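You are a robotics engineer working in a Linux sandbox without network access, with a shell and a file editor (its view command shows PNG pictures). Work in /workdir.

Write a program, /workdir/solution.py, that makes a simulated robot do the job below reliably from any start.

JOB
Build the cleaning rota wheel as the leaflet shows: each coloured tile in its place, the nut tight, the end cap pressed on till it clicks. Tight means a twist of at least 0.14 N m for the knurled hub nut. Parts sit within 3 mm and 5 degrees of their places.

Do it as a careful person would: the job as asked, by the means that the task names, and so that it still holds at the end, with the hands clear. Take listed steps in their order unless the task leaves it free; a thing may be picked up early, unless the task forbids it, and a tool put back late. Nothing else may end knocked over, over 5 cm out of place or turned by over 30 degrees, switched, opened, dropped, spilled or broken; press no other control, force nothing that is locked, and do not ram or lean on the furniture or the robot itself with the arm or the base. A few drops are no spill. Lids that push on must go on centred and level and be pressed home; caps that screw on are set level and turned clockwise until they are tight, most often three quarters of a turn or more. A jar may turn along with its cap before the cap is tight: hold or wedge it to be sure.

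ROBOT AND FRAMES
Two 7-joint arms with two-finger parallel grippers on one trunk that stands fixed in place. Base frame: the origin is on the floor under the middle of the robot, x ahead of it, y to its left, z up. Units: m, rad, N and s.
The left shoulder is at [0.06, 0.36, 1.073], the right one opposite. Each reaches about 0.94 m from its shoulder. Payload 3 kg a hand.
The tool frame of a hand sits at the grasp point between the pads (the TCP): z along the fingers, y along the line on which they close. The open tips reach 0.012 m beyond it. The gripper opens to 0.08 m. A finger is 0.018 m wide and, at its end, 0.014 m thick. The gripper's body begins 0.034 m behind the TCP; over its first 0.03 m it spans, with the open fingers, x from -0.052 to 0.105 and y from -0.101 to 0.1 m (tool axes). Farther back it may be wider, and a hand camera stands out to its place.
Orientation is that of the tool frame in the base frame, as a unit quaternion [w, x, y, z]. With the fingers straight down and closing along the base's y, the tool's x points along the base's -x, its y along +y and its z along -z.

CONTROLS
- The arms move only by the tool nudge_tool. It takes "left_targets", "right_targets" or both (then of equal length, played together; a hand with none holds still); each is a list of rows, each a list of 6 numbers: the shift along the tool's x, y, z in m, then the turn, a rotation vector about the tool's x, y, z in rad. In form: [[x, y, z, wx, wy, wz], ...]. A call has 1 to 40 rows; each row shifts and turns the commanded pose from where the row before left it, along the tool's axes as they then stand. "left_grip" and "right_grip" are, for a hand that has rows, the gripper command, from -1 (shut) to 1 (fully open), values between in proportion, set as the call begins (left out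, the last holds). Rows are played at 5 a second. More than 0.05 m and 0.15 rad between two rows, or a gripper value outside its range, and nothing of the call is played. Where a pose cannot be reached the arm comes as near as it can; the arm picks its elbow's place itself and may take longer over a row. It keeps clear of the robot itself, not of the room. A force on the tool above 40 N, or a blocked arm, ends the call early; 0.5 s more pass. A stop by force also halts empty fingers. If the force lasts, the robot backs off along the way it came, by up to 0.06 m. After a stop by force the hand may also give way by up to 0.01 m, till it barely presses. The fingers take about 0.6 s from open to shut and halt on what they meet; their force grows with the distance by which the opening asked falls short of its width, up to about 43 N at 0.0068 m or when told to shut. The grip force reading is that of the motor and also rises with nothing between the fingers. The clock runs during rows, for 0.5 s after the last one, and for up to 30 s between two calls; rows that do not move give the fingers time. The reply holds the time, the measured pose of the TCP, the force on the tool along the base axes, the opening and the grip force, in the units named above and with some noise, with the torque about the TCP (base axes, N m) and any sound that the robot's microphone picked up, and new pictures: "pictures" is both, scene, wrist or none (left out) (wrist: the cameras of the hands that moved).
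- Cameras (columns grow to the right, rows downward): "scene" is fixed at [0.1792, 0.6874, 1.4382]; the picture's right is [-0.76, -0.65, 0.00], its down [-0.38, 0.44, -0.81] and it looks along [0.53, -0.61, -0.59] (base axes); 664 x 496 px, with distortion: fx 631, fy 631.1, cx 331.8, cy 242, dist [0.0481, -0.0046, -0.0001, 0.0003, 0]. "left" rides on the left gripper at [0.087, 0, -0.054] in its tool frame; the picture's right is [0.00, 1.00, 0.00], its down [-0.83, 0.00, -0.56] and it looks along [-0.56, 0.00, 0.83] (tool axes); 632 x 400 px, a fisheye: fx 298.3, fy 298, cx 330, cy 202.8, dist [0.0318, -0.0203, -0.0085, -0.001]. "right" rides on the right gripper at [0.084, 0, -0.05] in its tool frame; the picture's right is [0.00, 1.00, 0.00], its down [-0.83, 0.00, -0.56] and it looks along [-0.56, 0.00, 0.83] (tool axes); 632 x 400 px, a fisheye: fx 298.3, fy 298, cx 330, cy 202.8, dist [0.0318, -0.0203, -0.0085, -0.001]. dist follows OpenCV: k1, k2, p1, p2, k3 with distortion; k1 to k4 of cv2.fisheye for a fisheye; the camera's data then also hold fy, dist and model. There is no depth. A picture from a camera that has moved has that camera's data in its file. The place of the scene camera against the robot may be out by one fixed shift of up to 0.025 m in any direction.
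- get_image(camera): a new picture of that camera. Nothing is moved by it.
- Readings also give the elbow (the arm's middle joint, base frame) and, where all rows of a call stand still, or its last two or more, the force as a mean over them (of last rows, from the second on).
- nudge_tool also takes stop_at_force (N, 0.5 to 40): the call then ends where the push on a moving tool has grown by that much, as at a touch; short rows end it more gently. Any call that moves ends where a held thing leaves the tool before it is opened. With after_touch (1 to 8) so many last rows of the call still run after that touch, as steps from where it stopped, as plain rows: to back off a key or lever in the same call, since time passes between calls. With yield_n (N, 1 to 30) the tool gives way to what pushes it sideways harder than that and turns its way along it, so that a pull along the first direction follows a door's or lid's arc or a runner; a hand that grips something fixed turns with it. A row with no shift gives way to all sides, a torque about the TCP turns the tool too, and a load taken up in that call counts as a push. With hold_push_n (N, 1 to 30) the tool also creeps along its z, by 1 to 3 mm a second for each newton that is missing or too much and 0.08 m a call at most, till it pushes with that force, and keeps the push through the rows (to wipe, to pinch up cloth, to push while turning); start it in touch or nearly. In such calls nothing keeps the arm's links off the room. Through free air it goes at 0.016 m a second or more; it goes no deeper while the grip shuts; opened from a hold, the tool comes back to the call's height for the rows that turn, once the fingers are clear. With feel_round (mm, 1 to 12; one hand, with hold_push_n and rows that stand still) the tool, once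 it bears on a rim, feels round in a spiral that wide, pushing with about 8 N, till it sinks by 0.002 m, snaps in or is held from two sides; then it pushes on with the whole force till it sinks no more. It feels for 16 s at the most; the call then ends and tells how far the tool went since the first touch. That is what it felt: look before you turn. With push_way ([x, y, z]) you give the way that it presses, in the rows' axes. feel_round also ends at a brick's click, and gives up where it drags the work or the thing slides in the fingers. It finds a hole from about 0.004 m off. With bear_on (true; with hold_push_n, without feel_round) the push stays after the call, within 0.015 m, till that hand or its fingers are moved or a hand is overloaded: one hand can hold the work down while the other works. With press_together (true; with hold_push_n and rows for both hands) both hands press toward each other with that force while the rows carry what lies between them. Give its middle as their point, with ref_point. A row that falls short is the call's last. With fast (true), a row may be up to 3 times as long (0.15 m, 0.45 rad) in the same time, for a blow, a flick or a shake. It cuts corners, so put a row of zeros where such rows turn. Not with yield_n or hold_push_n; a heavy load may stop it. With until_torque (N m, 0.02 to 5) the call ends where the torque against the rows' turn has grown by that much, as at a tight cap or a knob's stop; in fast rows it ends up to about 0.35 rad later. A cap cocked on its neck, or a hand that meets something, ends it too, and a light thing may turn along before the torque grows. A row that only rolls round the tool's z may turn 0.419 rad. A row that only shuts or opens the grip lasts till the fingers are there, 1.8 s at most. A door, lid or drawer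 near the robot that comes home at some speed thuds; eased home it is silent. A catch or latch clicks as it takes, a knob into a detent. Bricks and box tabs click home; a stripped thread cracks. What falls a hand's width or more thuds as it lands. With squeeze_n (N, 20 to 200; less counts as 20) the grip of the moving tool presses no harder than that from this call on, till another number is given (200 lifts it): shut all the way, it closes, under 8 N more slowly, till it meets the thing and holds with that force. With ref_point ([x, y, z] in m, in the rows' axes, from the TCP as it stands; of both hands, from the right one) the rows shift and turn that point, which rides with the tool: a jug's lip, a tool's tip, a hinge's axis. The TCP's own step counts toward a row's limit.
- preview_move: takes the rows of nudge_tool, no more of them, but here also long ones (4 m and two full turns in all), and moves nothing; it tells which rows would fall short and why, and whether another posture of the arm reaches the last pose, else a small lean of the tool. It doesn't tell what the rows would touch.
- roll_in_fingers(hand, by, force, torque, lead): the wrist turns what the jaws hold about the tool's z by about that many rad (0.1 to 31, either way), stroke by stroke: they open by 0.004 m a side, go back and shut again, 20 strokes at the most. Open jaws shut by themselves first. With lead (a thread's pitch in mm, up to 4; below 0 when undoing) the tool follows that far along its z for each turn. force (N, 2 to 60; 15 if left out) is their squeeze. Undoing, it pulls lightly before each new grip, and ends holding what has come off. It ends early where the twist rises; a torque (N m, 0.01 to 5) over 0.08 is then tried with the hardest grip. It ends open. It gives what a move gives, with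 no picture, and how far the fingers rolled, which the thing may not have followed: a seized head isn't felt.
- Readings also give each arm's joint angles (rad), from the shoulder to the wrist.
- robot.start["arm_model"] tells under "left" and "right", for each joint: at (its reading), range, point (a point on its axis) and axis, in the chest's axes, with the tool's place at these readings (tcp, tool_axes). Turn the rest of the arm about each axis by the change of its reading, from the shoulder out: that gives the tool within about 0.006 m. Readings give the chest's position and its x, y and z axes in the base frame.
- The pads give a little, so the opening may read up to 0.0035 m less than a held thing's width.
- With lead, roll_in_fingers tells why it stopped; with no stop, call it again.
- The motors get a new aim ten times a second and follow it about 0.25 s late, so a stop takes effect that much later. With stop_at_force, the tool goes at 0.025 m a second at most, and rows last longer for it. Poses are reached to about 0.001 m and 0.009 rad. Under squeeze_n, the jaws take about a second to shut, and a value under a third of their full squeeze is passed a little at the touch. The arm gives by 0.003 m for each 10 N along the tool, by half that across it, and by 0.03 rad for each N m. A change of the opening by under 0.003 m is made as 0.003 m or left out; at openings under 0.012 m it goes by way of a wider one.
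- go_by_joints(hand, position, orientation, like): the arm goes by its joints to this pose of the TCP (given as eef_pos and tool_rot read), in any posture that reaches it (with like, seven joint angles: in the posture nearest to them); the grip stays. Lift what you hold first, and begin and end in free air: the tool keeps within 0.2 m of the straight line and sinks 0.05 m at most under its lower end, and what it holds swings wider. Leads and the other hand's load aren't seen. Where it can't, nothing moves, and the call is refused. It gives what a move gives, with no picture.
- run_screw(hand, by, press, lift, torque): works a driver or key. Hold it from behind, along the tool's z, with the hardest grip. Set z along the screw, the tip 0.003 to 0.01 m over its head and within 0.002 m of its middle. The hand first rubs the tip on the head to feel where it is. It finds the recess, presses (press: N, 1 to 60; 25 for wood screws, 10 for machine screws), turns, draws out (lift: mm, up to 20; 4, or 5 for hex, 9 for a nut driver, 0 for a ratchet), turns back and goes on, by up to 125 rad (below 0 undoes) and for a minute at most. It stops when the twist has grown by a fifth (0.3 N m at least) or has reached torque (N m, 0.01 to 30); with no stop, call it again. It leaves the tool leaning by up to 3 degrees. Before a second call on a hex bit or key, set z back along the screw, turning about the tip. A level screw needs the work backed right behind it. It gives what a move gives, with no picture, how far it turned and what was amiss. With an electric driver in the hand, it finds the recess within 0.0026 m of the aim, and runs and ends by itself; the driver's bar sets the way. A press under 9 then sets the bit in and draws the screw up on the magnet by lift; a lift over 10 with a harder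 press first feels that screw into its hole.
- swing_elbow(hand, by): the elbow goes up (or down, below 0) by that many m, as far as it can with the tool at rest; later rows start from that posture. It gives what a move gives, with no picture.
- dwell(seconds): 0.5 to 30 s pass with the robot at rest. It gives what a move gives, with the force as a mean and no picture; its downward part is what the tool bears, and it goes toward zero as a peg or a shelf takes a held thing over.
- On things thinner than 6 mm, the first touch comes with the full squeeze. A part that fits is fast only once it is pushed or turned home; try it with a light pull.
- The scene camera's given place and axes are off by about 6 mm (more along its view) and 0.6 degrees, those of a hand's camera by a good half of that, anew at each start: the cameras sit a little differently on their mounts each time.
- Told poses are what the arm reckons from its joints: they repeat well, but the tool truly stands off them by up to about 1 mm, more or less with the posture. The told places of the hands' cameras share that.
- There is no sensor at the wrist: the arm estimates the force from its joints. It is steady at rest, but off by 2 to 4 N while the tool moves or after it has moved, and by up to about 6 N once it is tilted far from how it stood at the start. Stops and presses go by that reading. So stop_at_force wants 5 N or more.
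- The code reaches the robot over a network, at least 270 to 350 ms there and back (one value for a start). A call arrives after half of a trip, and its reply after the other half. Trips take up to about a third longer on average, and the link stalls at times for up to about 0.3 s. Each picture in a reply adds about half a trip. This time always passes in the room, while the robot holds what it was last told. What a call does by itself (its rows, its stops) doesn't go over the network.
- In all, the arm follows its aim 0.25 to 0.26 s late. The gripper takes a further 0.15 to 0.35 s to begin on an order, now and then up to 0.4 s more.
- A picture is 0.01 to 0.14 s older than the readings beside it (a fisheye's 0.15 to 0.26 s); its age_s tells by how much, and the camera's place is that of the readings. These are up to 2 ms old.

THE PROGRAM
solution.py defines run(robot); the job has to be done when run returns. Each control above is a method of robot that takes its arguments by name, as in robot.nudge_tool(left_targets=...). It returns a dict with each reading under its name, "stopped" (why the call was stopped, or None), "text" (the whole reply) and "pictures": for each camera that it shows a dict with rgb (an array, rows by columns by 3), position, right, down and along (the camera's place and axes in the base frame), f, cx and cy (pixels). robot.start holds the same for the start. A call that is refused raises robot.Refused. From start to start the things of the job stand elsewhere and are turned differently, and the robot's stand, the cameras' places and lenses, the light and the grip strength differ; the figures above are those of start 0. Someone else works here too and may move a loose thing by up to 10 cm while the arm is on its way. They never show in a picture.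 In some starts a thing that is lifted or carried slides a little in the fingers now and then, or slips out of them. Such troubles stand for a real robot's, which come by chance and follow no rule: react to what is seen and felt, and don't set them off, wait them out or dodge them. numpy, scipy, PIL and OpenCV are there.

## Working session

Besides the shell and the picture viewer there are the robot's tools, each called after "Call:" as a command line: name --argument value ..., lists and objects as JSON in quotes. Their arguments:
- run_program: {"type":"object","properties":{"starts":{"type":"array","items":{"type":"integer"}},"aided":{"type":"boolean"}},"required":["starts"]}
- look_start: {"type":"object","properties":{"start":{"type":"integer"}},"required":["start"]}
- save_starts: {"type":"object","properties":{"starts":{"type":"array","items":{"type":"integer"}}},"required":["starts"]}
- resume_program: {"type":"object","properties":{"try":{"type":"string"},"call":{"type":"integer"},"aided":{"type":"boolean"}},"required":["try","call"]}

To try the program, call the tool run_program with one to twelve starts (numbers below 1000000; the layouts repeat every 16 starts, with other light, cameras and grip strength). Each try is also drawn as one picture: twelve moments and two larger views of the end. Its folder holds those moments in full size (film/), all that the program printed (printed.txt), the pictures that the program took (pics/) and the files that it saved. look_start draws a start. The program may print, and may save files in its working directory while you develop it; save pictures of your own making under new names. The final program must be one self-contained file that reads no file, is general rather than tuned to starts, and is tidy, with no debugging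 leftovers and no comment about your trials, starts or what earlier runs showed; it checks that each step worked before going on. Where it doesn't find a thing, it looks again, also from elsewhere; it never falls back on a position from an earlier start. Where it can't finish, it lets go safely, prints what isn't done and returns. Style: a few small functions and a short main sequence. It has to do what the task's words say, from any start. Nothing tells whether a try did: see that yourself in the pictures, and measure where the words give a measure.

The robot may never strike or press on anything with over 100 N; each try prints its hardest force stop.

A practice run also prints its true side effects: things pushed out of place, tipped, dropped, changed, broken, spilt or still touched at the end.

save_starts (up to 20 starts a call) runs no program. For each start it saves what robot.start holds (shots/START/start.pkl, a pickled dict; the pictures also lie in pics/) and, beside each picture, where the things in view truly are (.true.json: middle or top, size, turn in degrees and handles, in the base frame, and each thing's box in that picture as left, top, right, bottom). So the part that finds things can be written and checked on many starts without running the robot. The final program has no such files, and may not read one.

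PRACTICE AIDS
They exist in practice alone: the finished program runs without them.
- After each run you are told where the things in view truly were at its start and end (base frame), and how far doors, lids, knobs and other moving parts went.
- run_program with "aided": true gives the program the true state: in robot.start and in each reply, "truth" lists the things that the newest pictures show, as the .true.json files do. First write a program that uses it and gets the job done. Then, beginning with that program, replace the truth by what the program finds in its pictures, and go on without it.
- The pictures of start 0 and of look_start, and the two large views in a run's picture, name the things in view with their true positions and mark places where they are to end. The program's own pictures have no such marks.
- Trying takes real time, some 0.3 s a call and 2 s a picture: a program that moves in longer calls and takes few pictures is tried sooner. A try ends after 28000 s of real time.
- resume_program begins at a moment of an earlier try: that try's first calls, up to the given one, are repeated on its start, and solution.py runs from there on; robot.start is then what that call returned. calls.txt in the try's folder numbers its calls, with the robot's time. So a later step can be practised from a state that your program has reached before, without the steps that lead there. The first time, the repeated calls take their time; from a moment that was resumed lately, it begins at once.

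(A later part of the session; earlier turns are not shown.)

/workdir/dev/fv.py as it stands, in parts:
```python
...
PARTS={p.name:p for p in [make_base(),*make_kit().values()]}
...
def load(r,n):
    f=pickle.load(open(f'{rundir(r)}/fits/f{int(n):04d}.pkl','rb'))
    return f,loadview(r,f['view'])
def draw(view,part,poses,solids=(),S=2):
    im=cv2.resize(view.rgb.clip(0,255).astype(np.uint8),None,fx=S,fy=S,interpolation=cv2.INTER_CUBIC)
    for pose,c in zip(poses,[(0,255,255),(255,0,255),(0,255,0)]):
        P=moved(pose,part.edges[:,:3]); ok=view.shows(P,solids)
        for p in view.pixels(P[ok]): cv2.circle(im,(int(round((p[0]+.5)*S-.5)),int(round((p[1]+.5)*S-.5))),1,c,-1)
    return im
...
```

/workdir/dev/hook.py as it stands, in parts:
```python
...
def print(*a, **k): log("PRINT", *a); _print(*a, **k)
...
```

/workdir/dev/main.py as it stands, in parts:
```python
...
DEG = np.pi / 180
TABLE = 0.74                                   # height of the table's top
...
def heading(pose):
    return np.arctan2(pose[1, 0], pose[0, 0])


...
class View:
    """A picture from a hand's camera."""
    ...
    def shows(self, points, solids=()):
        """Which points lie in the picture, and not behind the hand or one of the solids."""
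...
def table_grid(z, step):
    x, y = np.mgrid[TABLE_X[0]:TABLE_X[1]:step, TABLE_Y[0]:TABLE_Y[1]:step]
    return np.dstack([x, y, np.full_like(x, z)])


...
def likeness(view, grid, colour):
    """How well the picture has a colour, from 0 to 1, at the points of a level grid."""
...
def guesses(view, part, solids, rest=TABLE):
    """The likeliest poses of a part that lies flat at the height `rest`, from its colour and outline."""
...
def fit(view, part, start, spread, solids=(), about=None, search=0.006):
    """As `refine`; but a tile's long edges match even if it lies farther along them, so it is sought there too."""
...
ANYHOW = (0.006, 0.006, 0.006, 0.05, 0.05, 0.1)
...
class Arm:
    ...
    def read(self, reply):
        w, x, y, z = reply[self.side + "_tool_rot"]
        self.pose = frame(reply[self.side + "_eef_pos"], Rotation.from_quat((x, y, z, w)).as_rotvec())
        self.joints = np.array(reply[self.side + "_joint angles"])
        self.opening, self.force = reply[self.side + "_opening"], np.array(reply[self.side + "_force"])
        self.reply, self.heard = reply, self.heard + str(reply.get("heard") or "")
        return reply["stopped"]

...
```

View /tmp/v.png

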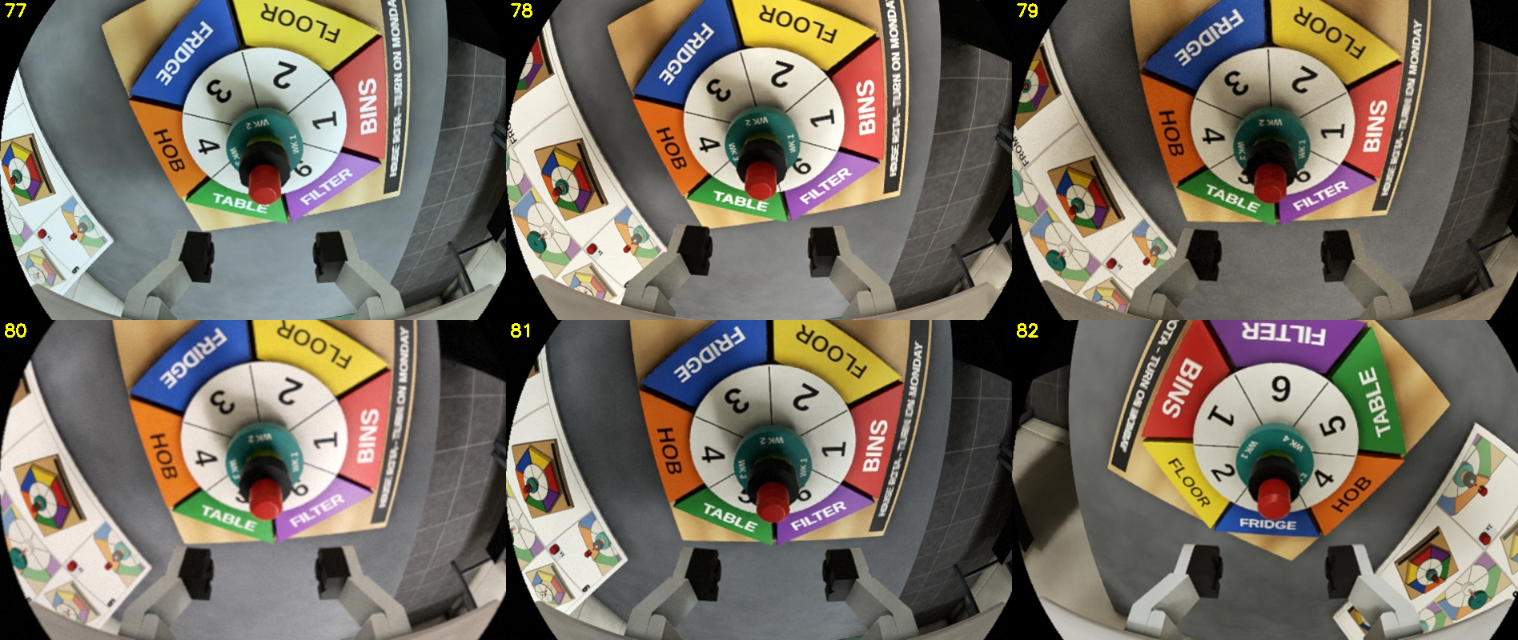

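Call:
run_program --starts '[83,84,85,86,87,88,89,90,91,92,93,94]'

```text
start 83: the program ran to its end; ended at 897 s after 331 calls; force stops 0; side effects: none; picture: runs/034_start83/film.png
truly, at the start (base frame, m): rota base middle [0.7, 0.052, 0.79], turned -86.0 degrees; red chore tile middle [0.773, 0.289, 0.748], turned -83.0 degrees; yellow chore tile middle [0.598, 0.285, 0.748], turned -97.0 degrees; blue chore tile middle [0.693, -0.199, 0.748], turned -88.0 degrees; orange chore tile middle [0.772, -0.183, 0.748], turned -95.0 degrees; green chore tile middle [0.679, 0.269, 0.748], turned -95.0 degrees; purple chore tile middle [0.612, -0.18, 0.748], turned -97.0 degrees; spacer bush middle [0.877, -0.049, 0.749], turned -89.0 degrees; room number wheel middle [0.899, 0.344, 0.749], turned -94.0 degrees; week disc middle [0.845, -0.231, 0.746], turned -88.0 degrees; brass collar middle [0.882, 0.146, 0.745], turned -97.0 degrees; knurled hub nut middle [0.801, -0.336, 0.748], turned -75.0 degrees; end cap middle [0.664, -0.288, 0.748], turned -88.0 degrees
truly, at the end (base frame, m): rota base middle [0.697, 0.052, 0.79], turned -86.0 degrees; red chore tile middle [0.628, 0.047, 0.762], turned -86.0 degrees; yellow chore tile middle [0.673, -0.021, 0.762], turned -26.0 degrees; blue chore tile middle [0.755, -0.015, 0.762], turned 34.0 degrees; orange chore tile middle [0.79, 0.058, 0.762], turned 94.0 degrees; green chore tile middle [0.745, 0.126, 0.762], turned 154.0 degrees; purple chore tile middle [0.663, 0.121, 0.762], turned -146.0 degrees; room number wheel middle [0.709, 0.053, 0.781], turned -86.0 degrees; week disc middle [0.709, 0.053, 0.797], turned -86.0 degrees; brass collar middle [0.709, 0.053, 0.808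], turned -124.0 degrees; knurled hub nut middle [0.709, 0.053, 0.822], turned -42.0 degrees; end cap middle [0.709, 0.053, 0.841], turned -96.0 degrees

start 84: the program ran to its end; ended at 939 s after 346 calls; force stops 0; side effects: none; picture: runs/034_start84/film.png
truly, at the start (base frame, m): rota base middle [0.736, 0.055, 0.79], turned -88.0 degrees; red chore tile middle [0.784, 0.307, 0.748], turned -87.0 degrees; yellow chore tile middle [0.602, 0.331, 0.748], turned -87.0 degrees; blue chore tile middle [0.696, -0.181, 0.748], turned -95.0 degrees; orange chore tile middle [0.77, -0.164, 0.748], turned -94.0 degrees; green chore tile middle [0.702, 0.305, 0.748], turned -71.0 degrees; purple chore tile middle [0.603, -0.19, 0.748], turned -75.0 degrees; spacer bush middle [0.832, -0.144, 0.749], turned -84.0 degrees; room number wheel middle [0.944, 0.291, 0.749], turned -91.0 degrees; week disc middle [0.861, -0.227, 0.746], turned -98.0 degrees; brass collar middle [0.847, 0.229, 0.745], turned -97.0 degrees; knurled hub nut middle [0.777, -0.303, 0.748], turned -91.0 degrees; end cap middle [0.622, -0.302, 0.748], turned -88.0 degrees
truly, at the end (base frame, m): rota base middle [0.735, 0.056, 0.79], turned -87.0 degrees; red chore tile middle [0.664, 0.052, 0.762], turned -87.0 degrees; yellow chore tile middle [0.709, -0.017, 0.762], turned -27.0 degrees; blue chore tile middle [0.791, -0.013, 0.762], turned 33.0 degrees; orange chore tile middle [0.829, 0.061, 0.762], turned 93.0 degrees; green chore tile middle [0.784, 0.131, 0.762], turned 153.0 degrees; purple chore tile middle [0.701, 0.126, 0.762], turned -147.0 degrees; room number wheel middle [0.747, 0.057, 0.781], turned -85.0 degrees; week disc middle [0.747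, 0.057, 0.797], turned -85.0 degrees; brass collar middle [0.747, 0.056, 0.808], turned -99.0 degrees; knurled hub nut middle [0.747, 0.057, 0.822], turned -99.0 degrees; end cap middle [0.747, 0.057, 0.841], turned -97.0 degrees

start 85: the program ran to its end; ended at 1084 s after 413 calls; force stops 0; side effects: none; picture: runs/034_start85/film.png
truly, at the start (base frame, m): rota base middle [0.751, 0.044, 0.79], turned -86.0 degrees; red chore tile middle [0.758, 0.261, 0.748], turned -94.0 degrees; yellow chore tile middle [0.581, 0.291, 0.748], turned -72.0 degrees; blue chore tile middle [0.69, -0.178, 0.748], turned -88.0 degrees; orange chore tile middle [0.762, -0.184, 0.748], turned -96.0 degrees; green chore tile middle [0.679, 0.31, 0.748], turned -86.0 degrees; purple chore tile middle [0.573, -0.105, 0.748], turned -90.0 degrees; spacer bush middle [0.85, -0.173, 0.749], turned -58.0 degrees; room number wheel middle [0.899, 0.372, 0.749], turned -83.0 degrees; week disc middle [0.833, -0.291, 0.746], turned -86.0 degrees; brass collar middle [0.904, 0.221, 0.745], turned -107.0 degrees; knurled hub nut middle [0.74, -0.288, 0.748], turned -58.0 degrees; end cap middle [0.609, -0.29, 0.748], turned -108.0 degrees
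truly, at the end (base frame, m): rota base middle [0.742, 0.045, 0.79], turned -85.0 degrees; red chore tile middle [0.672, 0.039, 0.762], turned -85.0 degrees; yellow chore tile middle [0.719, -0.029, 0.762], turned -25.0 degrees; blue chore tile middle [0.802, -0.021, 0.762], turned 35.0 degrees; orange chore tile middle [0.836, 0.054, 0.762], turned 95.0 degrees; green chore tile middle [0.788, 0.121, 0.762], turned 155.0 degrees; purple chore tile middle [0.706, 0.113, 0.762], turned -145.0 degrees; room number wheel middle [0.755, 0.046, 0.781], turned -83.0 degrees; week disc middle [0.754, 0.046, 0.797], turned -83.0 degrees; brass collar middle [0.754, 0.046, 0.808], turned -119.0 degrees; knurled hub nut middle [0.754, 0.046, 0.822], turned -65.0 degrees; end cap middle [0.754, 0.046, 0.841], turned -67.0 degrees
the purple tile is not where it was; looking again
the end cap is not where it was; looking again

start 86: the program ran to its end; ended at 62 s after 29 calls; force stops 0; side effects: none; picture: runs/034_start86/film.png
truly, at the start (base frame, m): rota base middle [0.766, 0.052, 0.79], turned -90.0 degrees; red chore tile middle [0.764, 0.265, 0.748], turned -86.0 degrees; yellow chore tile middle [0.595, 0.328, 0.748], turned -92.0 degrees; blue chore tile middle [0.686, -0.194, 0.748], turned -98.0 degrees; orange chore tile middle [0.761, -0.194, 0.748], turned -84.0 degrees; green chore tile middle [0.682, 0.329, 0.748], turned -98.0 degrees; purple chore tile middle [0.573, -0.093, 0.748], turned -108.0 degrees; spacer bush middle [0.881, -0.123, 0.749], turned -112.0 degrees; room number wheel middle [0.939, 0.269, 0.749], turned -88.0 degrees; week disc middle [0.844, -0.23, 0.746], turned -112.0 degrees; brass collar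 middle [0.84, 0.227, 0.745], turned -82.0 degrees; knurled hub nut middle [0.724, -0.334, 0.748], turned -64.0 degrees; end cap middle [0.603, -0.186, 0.748], turned -83.0 degrees
truly, at the end (base frame, m): rota base middle [0.766, 0.052, 0.79], turned -90.0 degrees; red chore tile middle [0.764, 0.265, 0.748], turned -86.0 degrees; yellow chore tile middle [0.595, 0.328, 0.748], turned -92.0 degrees; blue chore tile middle [0.686, -0.194, 0.748], turned -98.0 degrees; orange chore tile middle [0.761, -0.194, 0.748], turned -84.0 degrees; green chore tile middle [0.682, 0.329, 0.748], turned -98.0 degrees; purple chore tile middle [0.573, -0.093, 0.748], turned -108.0 degrees; spacer bush middle [0.881, -0.123, 0.749], turned -112.0 degrees; room number wheel middle [0.939, 0.269, 0.749], turned -88.0 degrees; week disc middle [0.844, -0.23, 0.746], turned -112.0 degrees; brass collar middle [0.84, 0.227, 0.745], turned -82.0 degrees; knurled hub nut middle [0.724, -0.334, 0.748], turned -64.0 degrees; end cap middle [0.603, -0.186, 0.748], turned -83.0 degrees
Stopped because the rota base was not found. Not done: blue tile not in place, yellow tile not in place, red tile not in place, purple tile not in place, green tile not in place, orange tile not in place, spacer bush not in place, room number wheel not in place, week disc not in place, brass collar not in place, hub nut not in place, end cap not in place, nut not tight, cap not clicked on.

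start 87: the program ran to its end; ended at 847 s after 327 calls; force stops 0; side effects: none; picture: runs/034_start87/film.png
truly, at the start (base frame, m): rota base middle [0.711, 0.041, 0.79], turned -82.0 degrees; red chore tile middle [0.767, 0.328, 0.748], turned -69.0 degrees; yellow chore tile middle [0.592, 0.325, 0.748], turned -55.0 degrees; blue chore tile middle [0.688, -0.193, 0.748], turned -77.0 degrees; orange chore tile middle [0.785, -0.183, 0.748], turned -89.0 degrees; green chore tile middle [0.686, 0.305, 0.748], turned -90.0 degrees; purple chore tile middle [0.581, -0.201, 0.748], turned -98.0 degrees; spacer bush middle [0.861, -0.141, 0.749], turned -97.0 degrees; room number wheel middle [0.92, 0.379, 0.749], turned -121.0 degrees; week disc middle [0.852, -0.23, 0.746], turned -90.0 degrees; brass collar middle [0.774, 0.234, 0.745], turned -63.0 degrees; knurled hub nut middle [0.746, -0.329, 0.748], turned -93.0 degrees; end cap middle [0.643, -0.3, 0.748], turned -79.0 degrees
truly, at the end (base frame, m): rota base middle [0.71, 0.041, 0.79], turned -82.0 degrees; red chore tile middle [0.641, 0.032, 0.762], turned -82.0 degrees; yellow chore tile middle [0.691, -0.033, 0.762], turned -22.0 degrees; blue chore tile middle [0.772, -0.022, 0.762], turned 38.0 degrees; orange chore tile middle [0.803, 0.054, 0.762], turned 98.0 degrees; green chore tile middle [0.753, 0.119, 0.762], turned 158.0 degrees; purple chore tile middle [0.671, 0.108, 0.762], turned -142.0 degrees; room number wheel middle [0.722, 0.043, 0.781], turned -142.0 degrees; week disc middle [0.722, 0.043, 0.797], turned -84.0 degrees; brass collar middle [0.721, 0.043, 0.808], turned -66.0 degrees; knurled hub nut middle [0.721, 0.043, 0.822], turned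 -87.0 degrees; end cap middle [0.721, 0.043, 0.841], turned -90.0 degrees

start 88: the program ran to its end; ended at 983 s after 380 calls; force stops 0; side effects: none; picture: runs/034_start88/film.png
truly, at the start (base frame, m): rota base middle [0.76, 0.057, 0.79], turned -98.0 degrees; red chore tile middle [0.773, 0.282, 0.748], turned -97.0 degrees; yellow chore tile middle [0.586, 0.314, 0.748], turned -95.0 degrees; blue chore tile middle [0.676, -0.193, 0.748], turned -89.0 degrees; orange chore tile middle [0.744, -0.173, 0.748], turned -93.0 degrees; green chore tile middle [0.669, 0.298, 0.748], turned -92.0 degrees; purple chore tile middle [0.569, -0.182, 0.748], turned -80.0 degrees; spacer bush middle [0.824, -0.143, 0.749], turned -99.0 degrees; room number wheel middle [0.812, 0.425, 0.749], turned -90.0 degrees; week disc middle [0.828, -0.235, 0.746], turned -81.0 degrees; brass collar middle [0.856, 0.255, 0.745], turned -103.0 degrees; knurled hub nut middle [0.756, -0.311, 0.748], turned -102.0 degrees; end cap middle [0.706, -0.291, 0.748], turned -111.0 degrees
truly, at the end (base frame, m): rota base middle [0.675, 0.062, 0.79], turned -101.0 degrees; red chore tile middle [0.606, 0.075, 0.762], turned -101.0 degrees; yellow chore tile middle [0.634, -0.002, 0.762], turned -41.0 degrees; blue chore tile middle [0.714, -0.017, 0.762], turned 19.0 degrees; orange chore tile middle [0.768, 0.046, 0.762], turned 79.0 degrees; green chore tile middle [0.74, 0.123, 0.762], turned 140.0 degrees; purple chore tile middle [0.66, 0.137, 0.762], turned -161.0 degrees; room number wheel middle [0.687, 0.06, 0.781], turned -99.0 degrees; week disc middle [0.687, 0.06, 0.797], turned -99.0 degrees; brass collar middle [0.687, 0.06, 0.808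], turned -106.0 degrees; knurled hub nut middle [0.687, 0.06, 0.822], turned -92.0 degrees; end cap middle [0.687, 0.06, 0.841], turned -117.0 degrees

start 89: the program ran to its end; ended at 975 s after 374 calls; force stops 0; side effects: none; picture: runs/034_start89/film.png
truly, at the start (base frame, m): rota base middle [0.682, 0.052, 0.79], turned -85.0 degrees; red chore tile middle [0.774, 0.302, 0.748], turned -101.0 degrees; yellow chore tile middle [0.573, 0.294, 0.748], turned -83.0 degrees; blue chore tile middle [0.692, -0.199, 0.748], turned -88.0 degrees; orange chore tile middle [0.771, -0.182, 0.748], turned -105.0 degrees; green chore tile middle [0.682, 0.318, 0.748], turned -77.0 degrees; purple chore tile middle [0.588, -0.215, 0.748], turned -92.0 degrees; spacer bush middle [0.856, -0.137, 0.749], turned -80.0 degrees; room number wheel middle [0.937, 0.36, 0.749], turned -58.0 degrees; week disc middle [0.857, -0.247, 0.746], turned -80.0 degrees; brass collar middle [0.855, 0.212, 0.745], turned -65.0 degrees; knurled hub nut middle [0.73, -0.341, 0.748], turned -93.0 degrees; end cap middle [0.637, -0.331, 0.748], turned -124.0 degrees
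truly, at the end (base frame, m): rota base middle [0.684, 0.052, 0.79], turned -85.0 degrees; red chore tile middle [0.614, 0.046, 0.762], turned -85.0 degrees; yellow chore tile middle [0.66, -0.021, 0.762], turned -25.0 degrees; blue chore tile middle [0.743, -0.014, 0.762], turned 35.0 degrees; orange chore tile middle [0.777, 0.06, 0.762], turned 95.0 degrees; green chore tile middle [0.73, 0.127, 0.762], turned 155.0 degrees; purple chore tile middle [0.648, 0.121, 0.762], turned -145.0 degrees; room number wheel middle [0.695, 0.053, 0.781], turned -25.0 degrees; week disc middle [0.695, 0.053, 0.797], turned -85.0 degrees; brass collar middle [0.695, 0.053, 0.808], turned -66.0 degrees; knurled hub nut middle [0.695, 0.053, 0.822], turned -50.0 degrees; end cap middle [0.695, 0.053, 0.841], turned -115.0 degrees
the orange tile slipped out on its way; looking again

start 90: the program ran to its end; ended at 899 s after 330 calls; force stops 0; side effects: none; picture: runs/034_start90/film.png
truly, at the start (base frame, m): rota base middle [0.761, 0.054, 0.79], turned -101.0 degrees; red chore tile middle [0.757, 0.314, 0.748], turned -86.0 degrees; yellow chore tile middle [0.575, 0.273, 0.748], turned -91.0 degrees; blue chore tile middle [0.674, -0.198, 0.748], turned -90.0 degrees; orange chore tile middle [0.75, -0.191, 0.748], turned -98.0 degrees; green chore tile middle [0.664, 0.296, 0.748], turned -75.0 degrees; purple chore tile middle [0.573, -0.203, 0.748], turned -90.0 degrees; spacer bush middle [0.874, -0.184, 0.749], turned -123.0 degrees; room number wheel middle [0.903, 0.379, 0.749], turned -78.0 degrees; week disc middle [0.837, -0.271, 0.746], turned -95.0 degrees; brass collar middle [0.854, 0.253, 0.745], turned -93.0 degrees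; knurled hub nut middle [0.745, -0.294, 0.748], turned -101.0 degrees; end cap middle [0.594, -0.32, 0.748], turned -94.0 degrees
truly, at the end (base frame, m): rota base middle [0.742, 0.058, 0.79], turned -111.0 degrees; red chore tile middle [0.676, 0.083, 0.762], turned -111.0 degrees; yellow chore tile middle [0.689, 0.003, 0.762], turned -51.0 degrees; blue chore tile middle [0.765, -0.028, 0.762], turned 9.0 degrees; orange chore tile middle [0.83, 0.023, 0.762], turned 69.0 degrees; green chore tile middle [0.817, 0.106, 0.762], turned 129.0 degrees; purple chore tile middle [0.74, 0.135, 0.762], turned -171.0 degrees; room number wheel middle [0.754, 0.054, 0.781], turned -112.0 degrees; week disc middle [0.754, 0.054, 0.797], turned -112.0 degrees; brass collar middle [0.754, 0.054, 0.808], turned -104.0 degrees; knurled hub nut middle [0.753, 0.054, 0.822], turned -113.0 degrees; end cap middle [0.753, 0.054, 0.841], turned -89.0 degrees

start 91: the program ran to its end; ended at 1246 s after 520 calls; force stops 0; side effects: none; picture: runs/034_start91/film.png
truly, at the start (base frame, m): rota base middle [0.721, 0.054, 0.79], turned -100.0 degrees; red chore tile middle [0.763, 0.304, 0.748], turned -86.0 degrees; yellow chore tile middle [0.557, 0.3, 0.748], turned -100.0 degrees; blue chore tile middle [0.684, -0.203, 0.748], turned -76.0 degrees; orange chore tile middle [0.762, -0.188, 0.748], turned -93.0 degrees; green chore tile middle [0.648, 0.294, 0.748], turned -81.0 degrees; purple chore tile middle [0.557, -0.186, 0.748], turned -94.0 degrees; spacer bush middle [0.831, -0.185, 0.749], turned -87.0 degrees; room number wheel middle [0.888, 0.37, 0.749], turned -110.0 degrees; week disc middle [0.904, -0.252, 0.746],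 turned -122.0 degrees; brass collar middle [0.847, 0.244, 0.745], turned -78.0 degrees; knurled hub nut middle [0.792, -0.332, 0.748], turned -123.0 degrees; end cap middle [0.594, -0.273, 0.748], turned -112.0 degrees
truly, at the end (base frame, m): rota base middle [0.717, 0.056, 0.79], turned -108.0 degrees; red chore tile middle [0.65, 0.079, 0.762], turned -108.0 degrees; yellow chore tile middle [0.667, -0.002, 0.762], turned -48.0 degrees; blue chore tile middle [0.744, -0.028, 0.762], turned 12.0 degrees; orange chore tile middle [0.806, 0.026, 0.762], turned 72.0 degrees; green chore tile middle [0.79, 0.108, 0.762], turned 132.0 degrees; purple chore tile middle [0.711, 0.133, 0.762], turned -168.0 degrees; room number wheel middle [0.728, 0.053, 0.781], turned -108.0 degrees; week disc middle [0.728, 0.053, 0.797], turned -110.0 degrees; brass collar middle [0.728, 0.053, 0.808], turned -85.0 degrees; knurled hub nut middle [0.728, 0.053, 0.822], turned -95.0 degrees; end cap middle [0.729, 0.053, 0.842], turned -136.0 degrees
the blue tile slipped out on its way; looking again
the purple tile slipped out on its way; looking again
the purple tile slipped out on its way; looking again
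the end cap is not where it was; looking again
the end cap is not where it was; looking again

start 92: the program ran to its end; ended at 907 s after 359 calls; force stops 0; side effects: none; picture: runs/034_start92/film.png
truly, at the start (base frame, m): rota base middle [0.747, 0.05, 0.79], turned -90.0 degrees; red chore tile middle [0.76, 0.284, 0.748], turned -86.0 degrees; yellow chore tile middle [0.6, 0.301, 0.748], turned -94.0 degrees; blue chore tile middle [0.687, -0.2, 0.748], turned -102.0 degrees; orange chore tile middle [0.776, -0.167, 0.748], turned -93.0 degrees; green chore tile middle [0.679, 0.306, 0.748], turned -79.0 degrees; purple chore tile middle [0.562, -0.196, 0.748], turned -88.0 degrees; spacer bush middle [0.848, -0.151, 0.749], turned -74.0 degrees; room number wheel middle [0.887, 0.383, 0.749], turned -81.0 degrees; week disc middle [0.835, -0.282, 0.746], turned -114.0 degrees; brass collar middle [0.896, 0.217, 0.745], turned -59.0 degrees; knurled hub nut middle [0.758, -0.323, 0.748], turned -76.0 degrees; end cap middle [0.602, -0.327, 0.748], turned -69.0 degrees
truly, at the end (base frame, m): rota base middle [0.741, 0.051, 0.79], turned -89.0 degrees; red chore tile middle [0.671, 0.049, 0.762], turned -89.0 degrees; yellow chore tile middle [0.713, -0.021, 0.762], turned -29.0 degrees; blue chore tile middle [0.795, -0.02, 0.762], turned 31.0 degrees; orange chore tile middle [0.836, 0.052, 0.762], turned 91.0 degrees; green chore tile middle [0.793, 0.123, 0.762], turned 151.0 degrees; purple chore tile middle [0.71, 0.122, 0.762], turned -149.0 degrees; room number wheel middle [0.753, 0.051, 0.781], turned -89.0 degrees; week disc middle [0.753, 0.051, 0.797], turned -90.0 degrees; brass collar middle [0.753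, 0.051, 0.808], turned -81.0 degrees; knurled hub nut middle [0.753, 0.051, 0.822], turned -71.0 degrees; end cap middle [0.753, 0.051, 0.841], turned -58.0 degrees

start 93: the program ran to its end; ended at 1041 s after 416 calls; force stops 0; side effects: none; picture: runs/034_start93/film.png
truly, at the start (base frame, m): rota base middle [0.69, 0.065, 0.79], turned -90.0 degrees; red chore tile middle [0.785, 0.296, 0.748], turned -96.0 degrees; yellow chore tile middle [0.559, 0.292, 0.748], turned -93.0 degrees; blue chore tile middle [0.696, -0.193, 0.748], turned -89.0 degrees; orange chore tile middle [0.78, -0.164, 0.748], turned -87.0 degrees; green chore tile middle [0.666, 0.325, 0.748], turned -91.0 degrees; purple chore tile middle [0.59, -0.203, 0.748], turned -107.0 degrees; spacer bush middle [0.857, -0.043, 0.749], turned -107.0 degrees; room number wheel middle [0.924, 0.359, 0.749], turned -73.0 degrees; week disc middle [0.829, -0.282, 0.746], turned -107.0 degrees; brass collar middle [0.723, 0.284, 0.745], turned -104.0 degrees; knurled hub nut middle [0.714, -0.292, 0.748], turned -78.0 degrees; end cap middle [0.582, -0.301, 0.748], turned -115.0 degrees
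truly, at the end (base frame, m): rota base middle [0.687, 0.066, 0.79], turned -90.0 degrees; red chore tile middle [0.617, 0.065, 0.762], turned -90.0 degrees; yellow chore tile middle [0.659, -0.006, 0.762], turned -30.0 degrees; blue chore tile middle [0.74, -0.006, 0.762], turned 30.0 degrees; orange chore tile middle [0.782, 0.065, 0.762], turned 90.0 degrees; green chore tile middle [0.74, 0.137, 0.762], turned 150.0 degrees; purple chore tile middle [0.658, 0.137, 0.762], turned -150.0 degrees; room number wheel middle [0.699, 0.065, 0.781], turned -90.0 degrees; week disc middle [0.699, 0.066, 0.797], turned -90.0 degrees; brass collar middle [0.699, 0.065, 0.808], turned -106.0 degrees; knurled hub nut middle [0.699, 0.066, 0.822], turned -85.0 degrees; end cap middle [0.699, 0.066, 0.841], turned -121.0 degrees
the fingers missed the room number wheel; looking again

start 94: the program ran to its end; ended at 899 s after 357 calls; force stops 0; side effects: none; picture: runs/034_start94/film.png
truly, at the start (base frame, m): rota base middle [0.683, 0.066, 0.79], turned -88.0 degrees; red chore tile middle [0.765, 0.288, 0.748], turned -86.0 degrees; yellow chore tile middle [0.583, 0.316, 0.748], turned -104.0 degrees; blue chore tile middle [0.678, -0.164, 0.748], turned -94.0 degrees; orange chore tile middle [0.771, -0.175, 0.748], turned -90.0 degrees; green chore tile middle [0.678, 0.327, 0.748], turned -73.0 degrees; purple chore tile middle [0.589, -0.174, 0.748], turned -64.0 degrees; spacer bush middle [0.83, -0.172, 0.749], turned -96.0 degrees; room number wheel middle [0.88, 0.354, 0.749], turned -89.0 degrees; week disc middle [0.839, -0.26, 0.746], turned -91.0 degrees; brass collar middle [0.857, 0.209, 0.745], turned -103.0 degrees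; knurled hub nut middle [0.732, -0.281, 0.748], turned -96.0 degrees; end cap middle [0.648, -0.296, 0.748], turned -124.0 degrees
truly, at the end (base frame, m): rota base middle [0.682, 0.067, 0.79], turned -88.0 degrees; red chore tile middle [0.612, 0.065, 0.762], turned -88.0 degrees; yellow chore tile middle [0.655, -0.004, 0.762], turned -28.0 degrees; blue chore tile middle [0.737, -0.002, 0.762], turned 32.0 degrees; orange chore tile middle [0.776, 0.071, 0.762], turned 92.0 degrees; green chore tile middle [0.732, 0.141, 0.762], turned 152.0 degrees; purple chore tile middle [0.65, 0.138, 0.762], turned -148.0 degrees; room number wheel middle [0.694, 0.068, 0.781], turned -88.0 degrees; week disc middle [0.694, 0.068, 0.797], turned -88.0 degrees; brass collar middle [0.694, 0.068, 0.808], turned -121.0 degrees; knurled hub nut middle [0.694, 0.068, 0.822], turned -101.0 degrees; end cap middle [0.694, 0.068, 0.841], turned -130.0 degrees
```

```bash
cd /workdir; ls runs/034_start86/pics; cat runs/034_start86/calls.txt | tr '\n' ';' | cut -c1-900; python3 - <<'EOF'
import cv2,numpy as np,glob
f=[x for x in sorted(glob.glob('/workdir/runs/034_start86/pics/*.png')) if '/000_' not in x]
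ims=[]
for x in f[:9]:
    i=cv2.resize(cv2.imread(x),(506,320)); cv2.putText(i,x.split('/')[-1],(5,20),0,0.6,(0,255,255),2); ims.append(i)
while len(ims)%3: ims.append(ims[0]*0)
cv2.imwrite('/tmp/v.png',np.vstack([np.hstack(ims[i:i+3]) for i in range(0,len(ims),3)]))
EOF
```

```text
000_left.json
000_left.png
000_right.json
000_right.png
000_scene.json
000_scene.png
004_right.json
004_right.png
008_right.json
008_right.png
013_right.json
013_right.png
018_right.json
018_right.png
023_right.json
023_right.png
028_left.json
028_left.png
031_left.json
031_left.png
034_left.json
034_left.png
036_left.json
036_left.png
1 2.2 s go_by_joints;2 5.5 s go_by_joints;3 7.4 s nudge_tool;4 10.4 s go_by_joints;5 11.4 s nudge_tool;6 12.5 s nudge_tool;7 13.8 s nudge_tool;8 16.4 s go_by_joints;9 17.7 s nudge_tool;10 18.9 s nudge_tool;11 20.4 s nudge_tool;12 27.6 s go_by_joints;13 29.1 s nudge_tool;14 30.2 s nudge_tool;15 32.1 s nudge_tool;16 35.7 s go_by_joints;17 36.7 s nudge_tool;18 37.8 s nudge_tool;19 39.1 s nudge_tool;20 42.6 s go_by_joints;21 45.8 s go_by_joints;22 47.8 s nudge_tool;23 49.9 s go_by_joints;24 50.9 s nudge_tool;25 53.6 s go_by_joints;26 54.9 s nudge_tool;27 57.5 s go_by_joints;28 58.5 s nudge_tool;29 62.0 s go_by_joints;
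```

View /tmp/v.png

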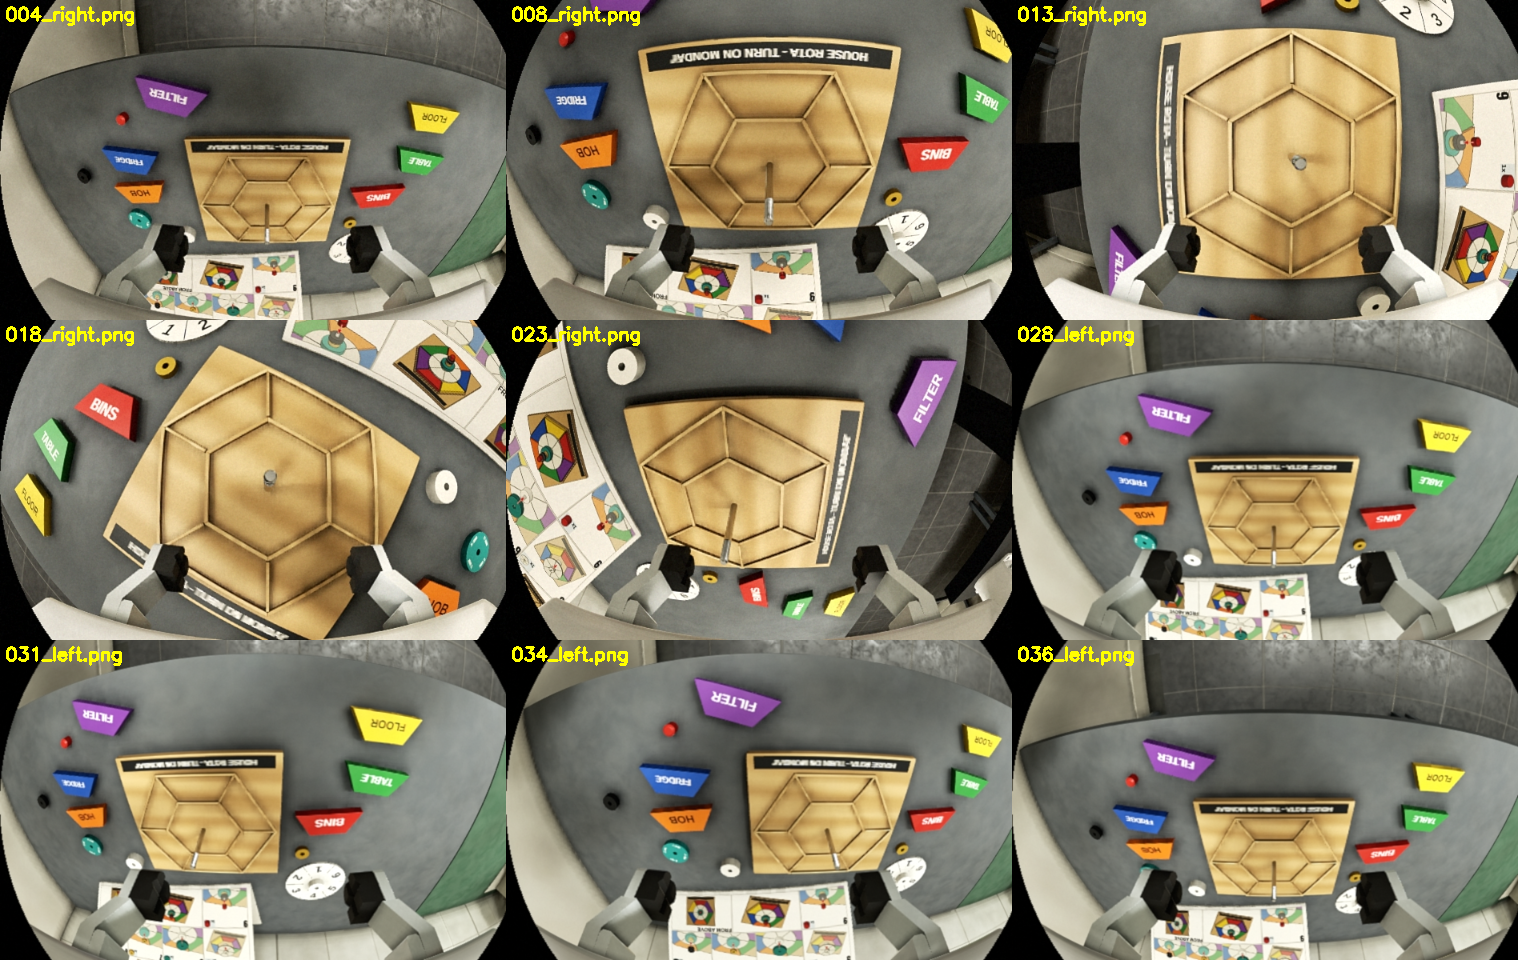

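```bash
cd /workdir; cat > dev/t_base.py <<'EOF'
import sys; args=sys.argv[1:]; sys.argv=sys.argv[:1]; __name__='x'
exec(open('/workdir/dev/fv.py').read())
MOUNT=np.eye(4); MOUNT[:3,:3]=Rotation.from_matrix(np.array([[0,1,0],[-0.83,0,-0.56],[-0.56,0,0.83]]).T).as_matrix(); MOUNT[:3,3]=(0.086,0,-0.052)
def view_of(fn):
    j=json.load(open(fn)); j['rgb']=cv2.imread(fn[:-5]+'.png')[...,::-1].copy()
    arm=types.SimpleNamespace(pose=np.eye(4),opening=0.08,mount_error=np.eye(4))
    arm.pose=View(j,arm).told@np.linalg.inv(MOUNT)
    return View(j,arm)
base=PARTS['base']
if args:
  ims=[]
  for fn in [f for f in sorted(glob.glob(args[0]+'/pics/*.json')) if '/000_' not in f][:9]:
    v=view_of(fn); row=fn.split('/')[-1]; last=None
    for g in guesses(v,base,[]):
        p,s=fit(v,base,g,ANYHOW); p2,s2=fit(v,base,g,ANYHOW,search=0.012); row+=f"\n    guess {g[:2,3]*1e3} {heading(g)/DEG:.0f} -> {p[:3,3]*1e3} {heading(p)/DEG:.1f} share {s:.2f} | wide {p2[:3,3]*1e3} {s2:.2f}"
        last=last or (g,p)
    print(row)
    if 'left' in fn:
        grid=table_grid(TABLE+0.0084,0.003); L=likeness(v,grid,base.colour)*v.shows(grid.reshape(-1,3)).reshape(grid.shape[:2])
        ims.append(np.vstack([draw(v,base,last or [],S=1)[:,100:491],np.dstack([(L*255).astype(np.uint8)]*3)[:,:391]]))
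  cv2.imwrite('/tmp/v.png',np.hstack(ims)[...,::-1])
EOF
python3 dev/t_base.py runs/034_start86
```

```text
004_right.json
    guess [800.  53.] 0 -> [807.89  55.65 734.86] 0.3 share 0.34 | wide [793.06  55.2  730.47] 0.42
    guess [779.  53.] 0 -> [783.84  55.37 734.29] 0.3 share 0.89 | wide [783.84  55.37 734.29] 0.89
    guess [758.  53.] 0 -> [764.3   54.41 735.61] 1.2 share 0.35 | wide [762.46  55.1  736.38] 0.33
008_right.json
    guess [782.  53.] 0 -> [783.93  53.61 734.51] 0.3 share 0.82 | wide [783.93  53.61 734.51] 0.82
    guess [803.  53.] 0 -> [807.29  53.31 735.52] 0.4 share 0.29 | wide [807.21  53.32 735.48] 0.30
    guess [758.  53.] 0 -> [760.42  54.45 734.19] 0.3 share 0.27 | wide [760.21  53.74 734.46] 0.29
013_right.json
    guess [782.  47.] 0 -> [781.45  50.19 732.95] 0.1 share 0.97 | wide [781.45  50.2  732.95] 0.97
    guess [803.  47.] 0 -> [794.96  49.35 733.47] -0.1 share 0.26 | wide [791.75  49.99 733.5 ] 0.34
    guess [761.  50.] -3 -> [758.43  50.3  732.78] 0.1 share 0.26 | wide [758.38  50.37 732.76] 0.26
018_right.json
    guess [779.  47.] 0 -> [780.61  49.19 732.8 ] 0.0 share 0.93 | wide [780.61  49.19 732.8 ] 0.93
    guess [800.  47.] 0 -> [791.74  48.99 732.95] 0.0 share 0.31 | wide [790.79  48.8  733.33] 0.31
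    guess [782.  26.] 0 -> [780.65  29.21 732.95] 0.0 share 0.35 | wide [780.66  25.55 733.02] 0.31
023_right.json
    guess [776.  53.] 0 -> [776.88  55.63 733.32] 0.2 share 0.91 | wide [776.88  55.63 733.32] 0.91
    guess [797.  53.] 0 -> [792.54  54.36 736.92] 0.2 share 0.26 | wide [792.34  54.24 737.23] 0.26
    guess [776.  32.] 0 -> [777.01  34.4  733.6 ] 0.2 share 0.40 | wide [778.39  38.19 738.77] 0.35
028_left.json
    guess [797.  44.] 0 -> [791.66  44.73 737.38] -0.8 share 0.33 | wide [786.85  45.96 739.27] 0.39
    guess [797.  65.] 0 -> [795.03  64.54 743.34] 1.0 share 0.20 | wide [790.83  65.75 734.82] 0.25
    guess [797.  23.] 0 -> [797.22  27.68 741.54] -0.6 share 0.20 | wide [789.19  25.96 736.69] 0.25Traceback (most recent call last):
  File "/workdir/dev/t_base.py", line 20, in <module>
    ims.append(np.vstack([draw(v,base,last or [],S=1)[:,100:491],np.dstack([(L*255).astype(np.uint8)]*3)[:,:391]]))
               ~~~~~~~~~^^^^^^^^^^^^^^^^^^^^^^^^^^^^^^^^^^^^^^^^^^^^^^^^^^^^^^^^^^^^^^^^^^^^^^^^^^^^^^^^^^^^^^^^^^
    return _nx.concatenate(arrs, 0, dtype=dtype, casting=casting)
           ~~~~~~~~~~~~~~~^^^^^^^^^^^^^^^^^^^^^^^^^^^^^^^^^^^^^^^
ValueError: all the input array dimensions except for the concatenation axis must match exactly, but along dimension 1, the array at index 0 has size 391 and the array at index 1 has size 390
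```

View /tmp/v.png

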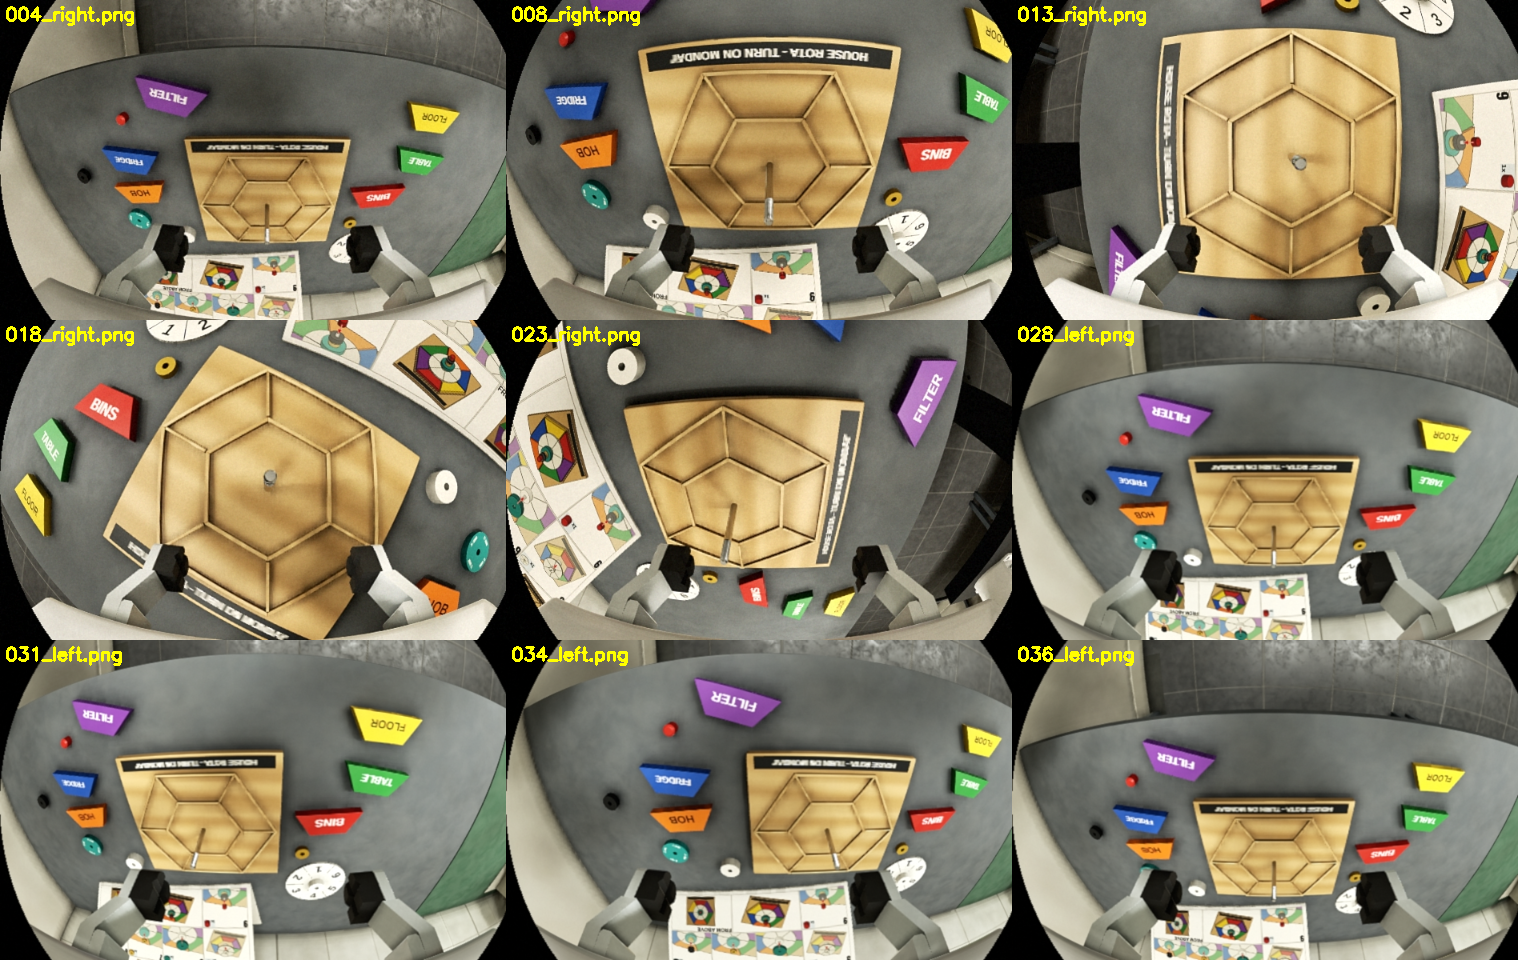

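```bash
cd /workdir; sed -i 's/\[:,100:491\]/[:,100:490]/; s/\[:,:391\]/[:,:390]/' dev/t_base.py; python3 dev/t_base.py runs/034_start86 | tail -16
```

```text
028_left.json
    guess [797.  44.] 0 -> [791.66  44.73 737.38] -0.8 share 0.33 | wide [786.85  45.96 739.27] 0.39
    guess [797.  65.] 0 -> [795.03  64.54 743.34] 1.0 share 0.20 | wide [790.83  65.75 734.82] 0.25
    guess [797.  23.] 0 -> [797.22  27.68 741.54] -0.6 share 0.20 | wide [789.19  25.96 736.69] 0.25
031_left.json
    guess [797.  44.] 0 -> [790.41  46.25 743.82] 0.2 share 0.30 | wide [789.32  46.75 735.2 ] 0.40
    guess [797.  23.] 0 -> [796.37  25.87 743.  ] 0.6 share 0.19 | wide [792.63  22.   731.92] 0.17
    guess [797.  65.] 0 -> [791.75  63.31 742.03] 0.1 share 0.20 | wide [787.57  67.46 737.35] 0.20
034_left.json
    guess [797.  44.] 0 -> [789.58  47.13 738.4 ] 0.3 share 0.33 | wide [786.88  46.23 736.87] 0.44
    guess [797.  65.] 0 -> [803.55  64.12 735.79] -0.8 share 0.16 | wide [792.54  57.75 729.8 ] 0.36
    guess [773.  44.] 0 -> [773.97  45.43 742.8 ] 0.2 share 0.43 | wide [776.79  46.85 743.22] 0.87
036_left.json
    guess [800.  44.] 0 -> [800.05  44.34 735.59] -1.3 share 0.33 | wide [791.41  46.21 738.82] 0.33
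    guess [800.  65.] 0 -> [803.68  63.65 739.61] 2.2 share 0.19 | wide [796.06  68.53 734.88] 0.21
    guess [800.  23.] 0 -> [803.8   23.37 741.26] -0.3 share 0.24 | wide [798.75  23.78 732.57] 0.24
```

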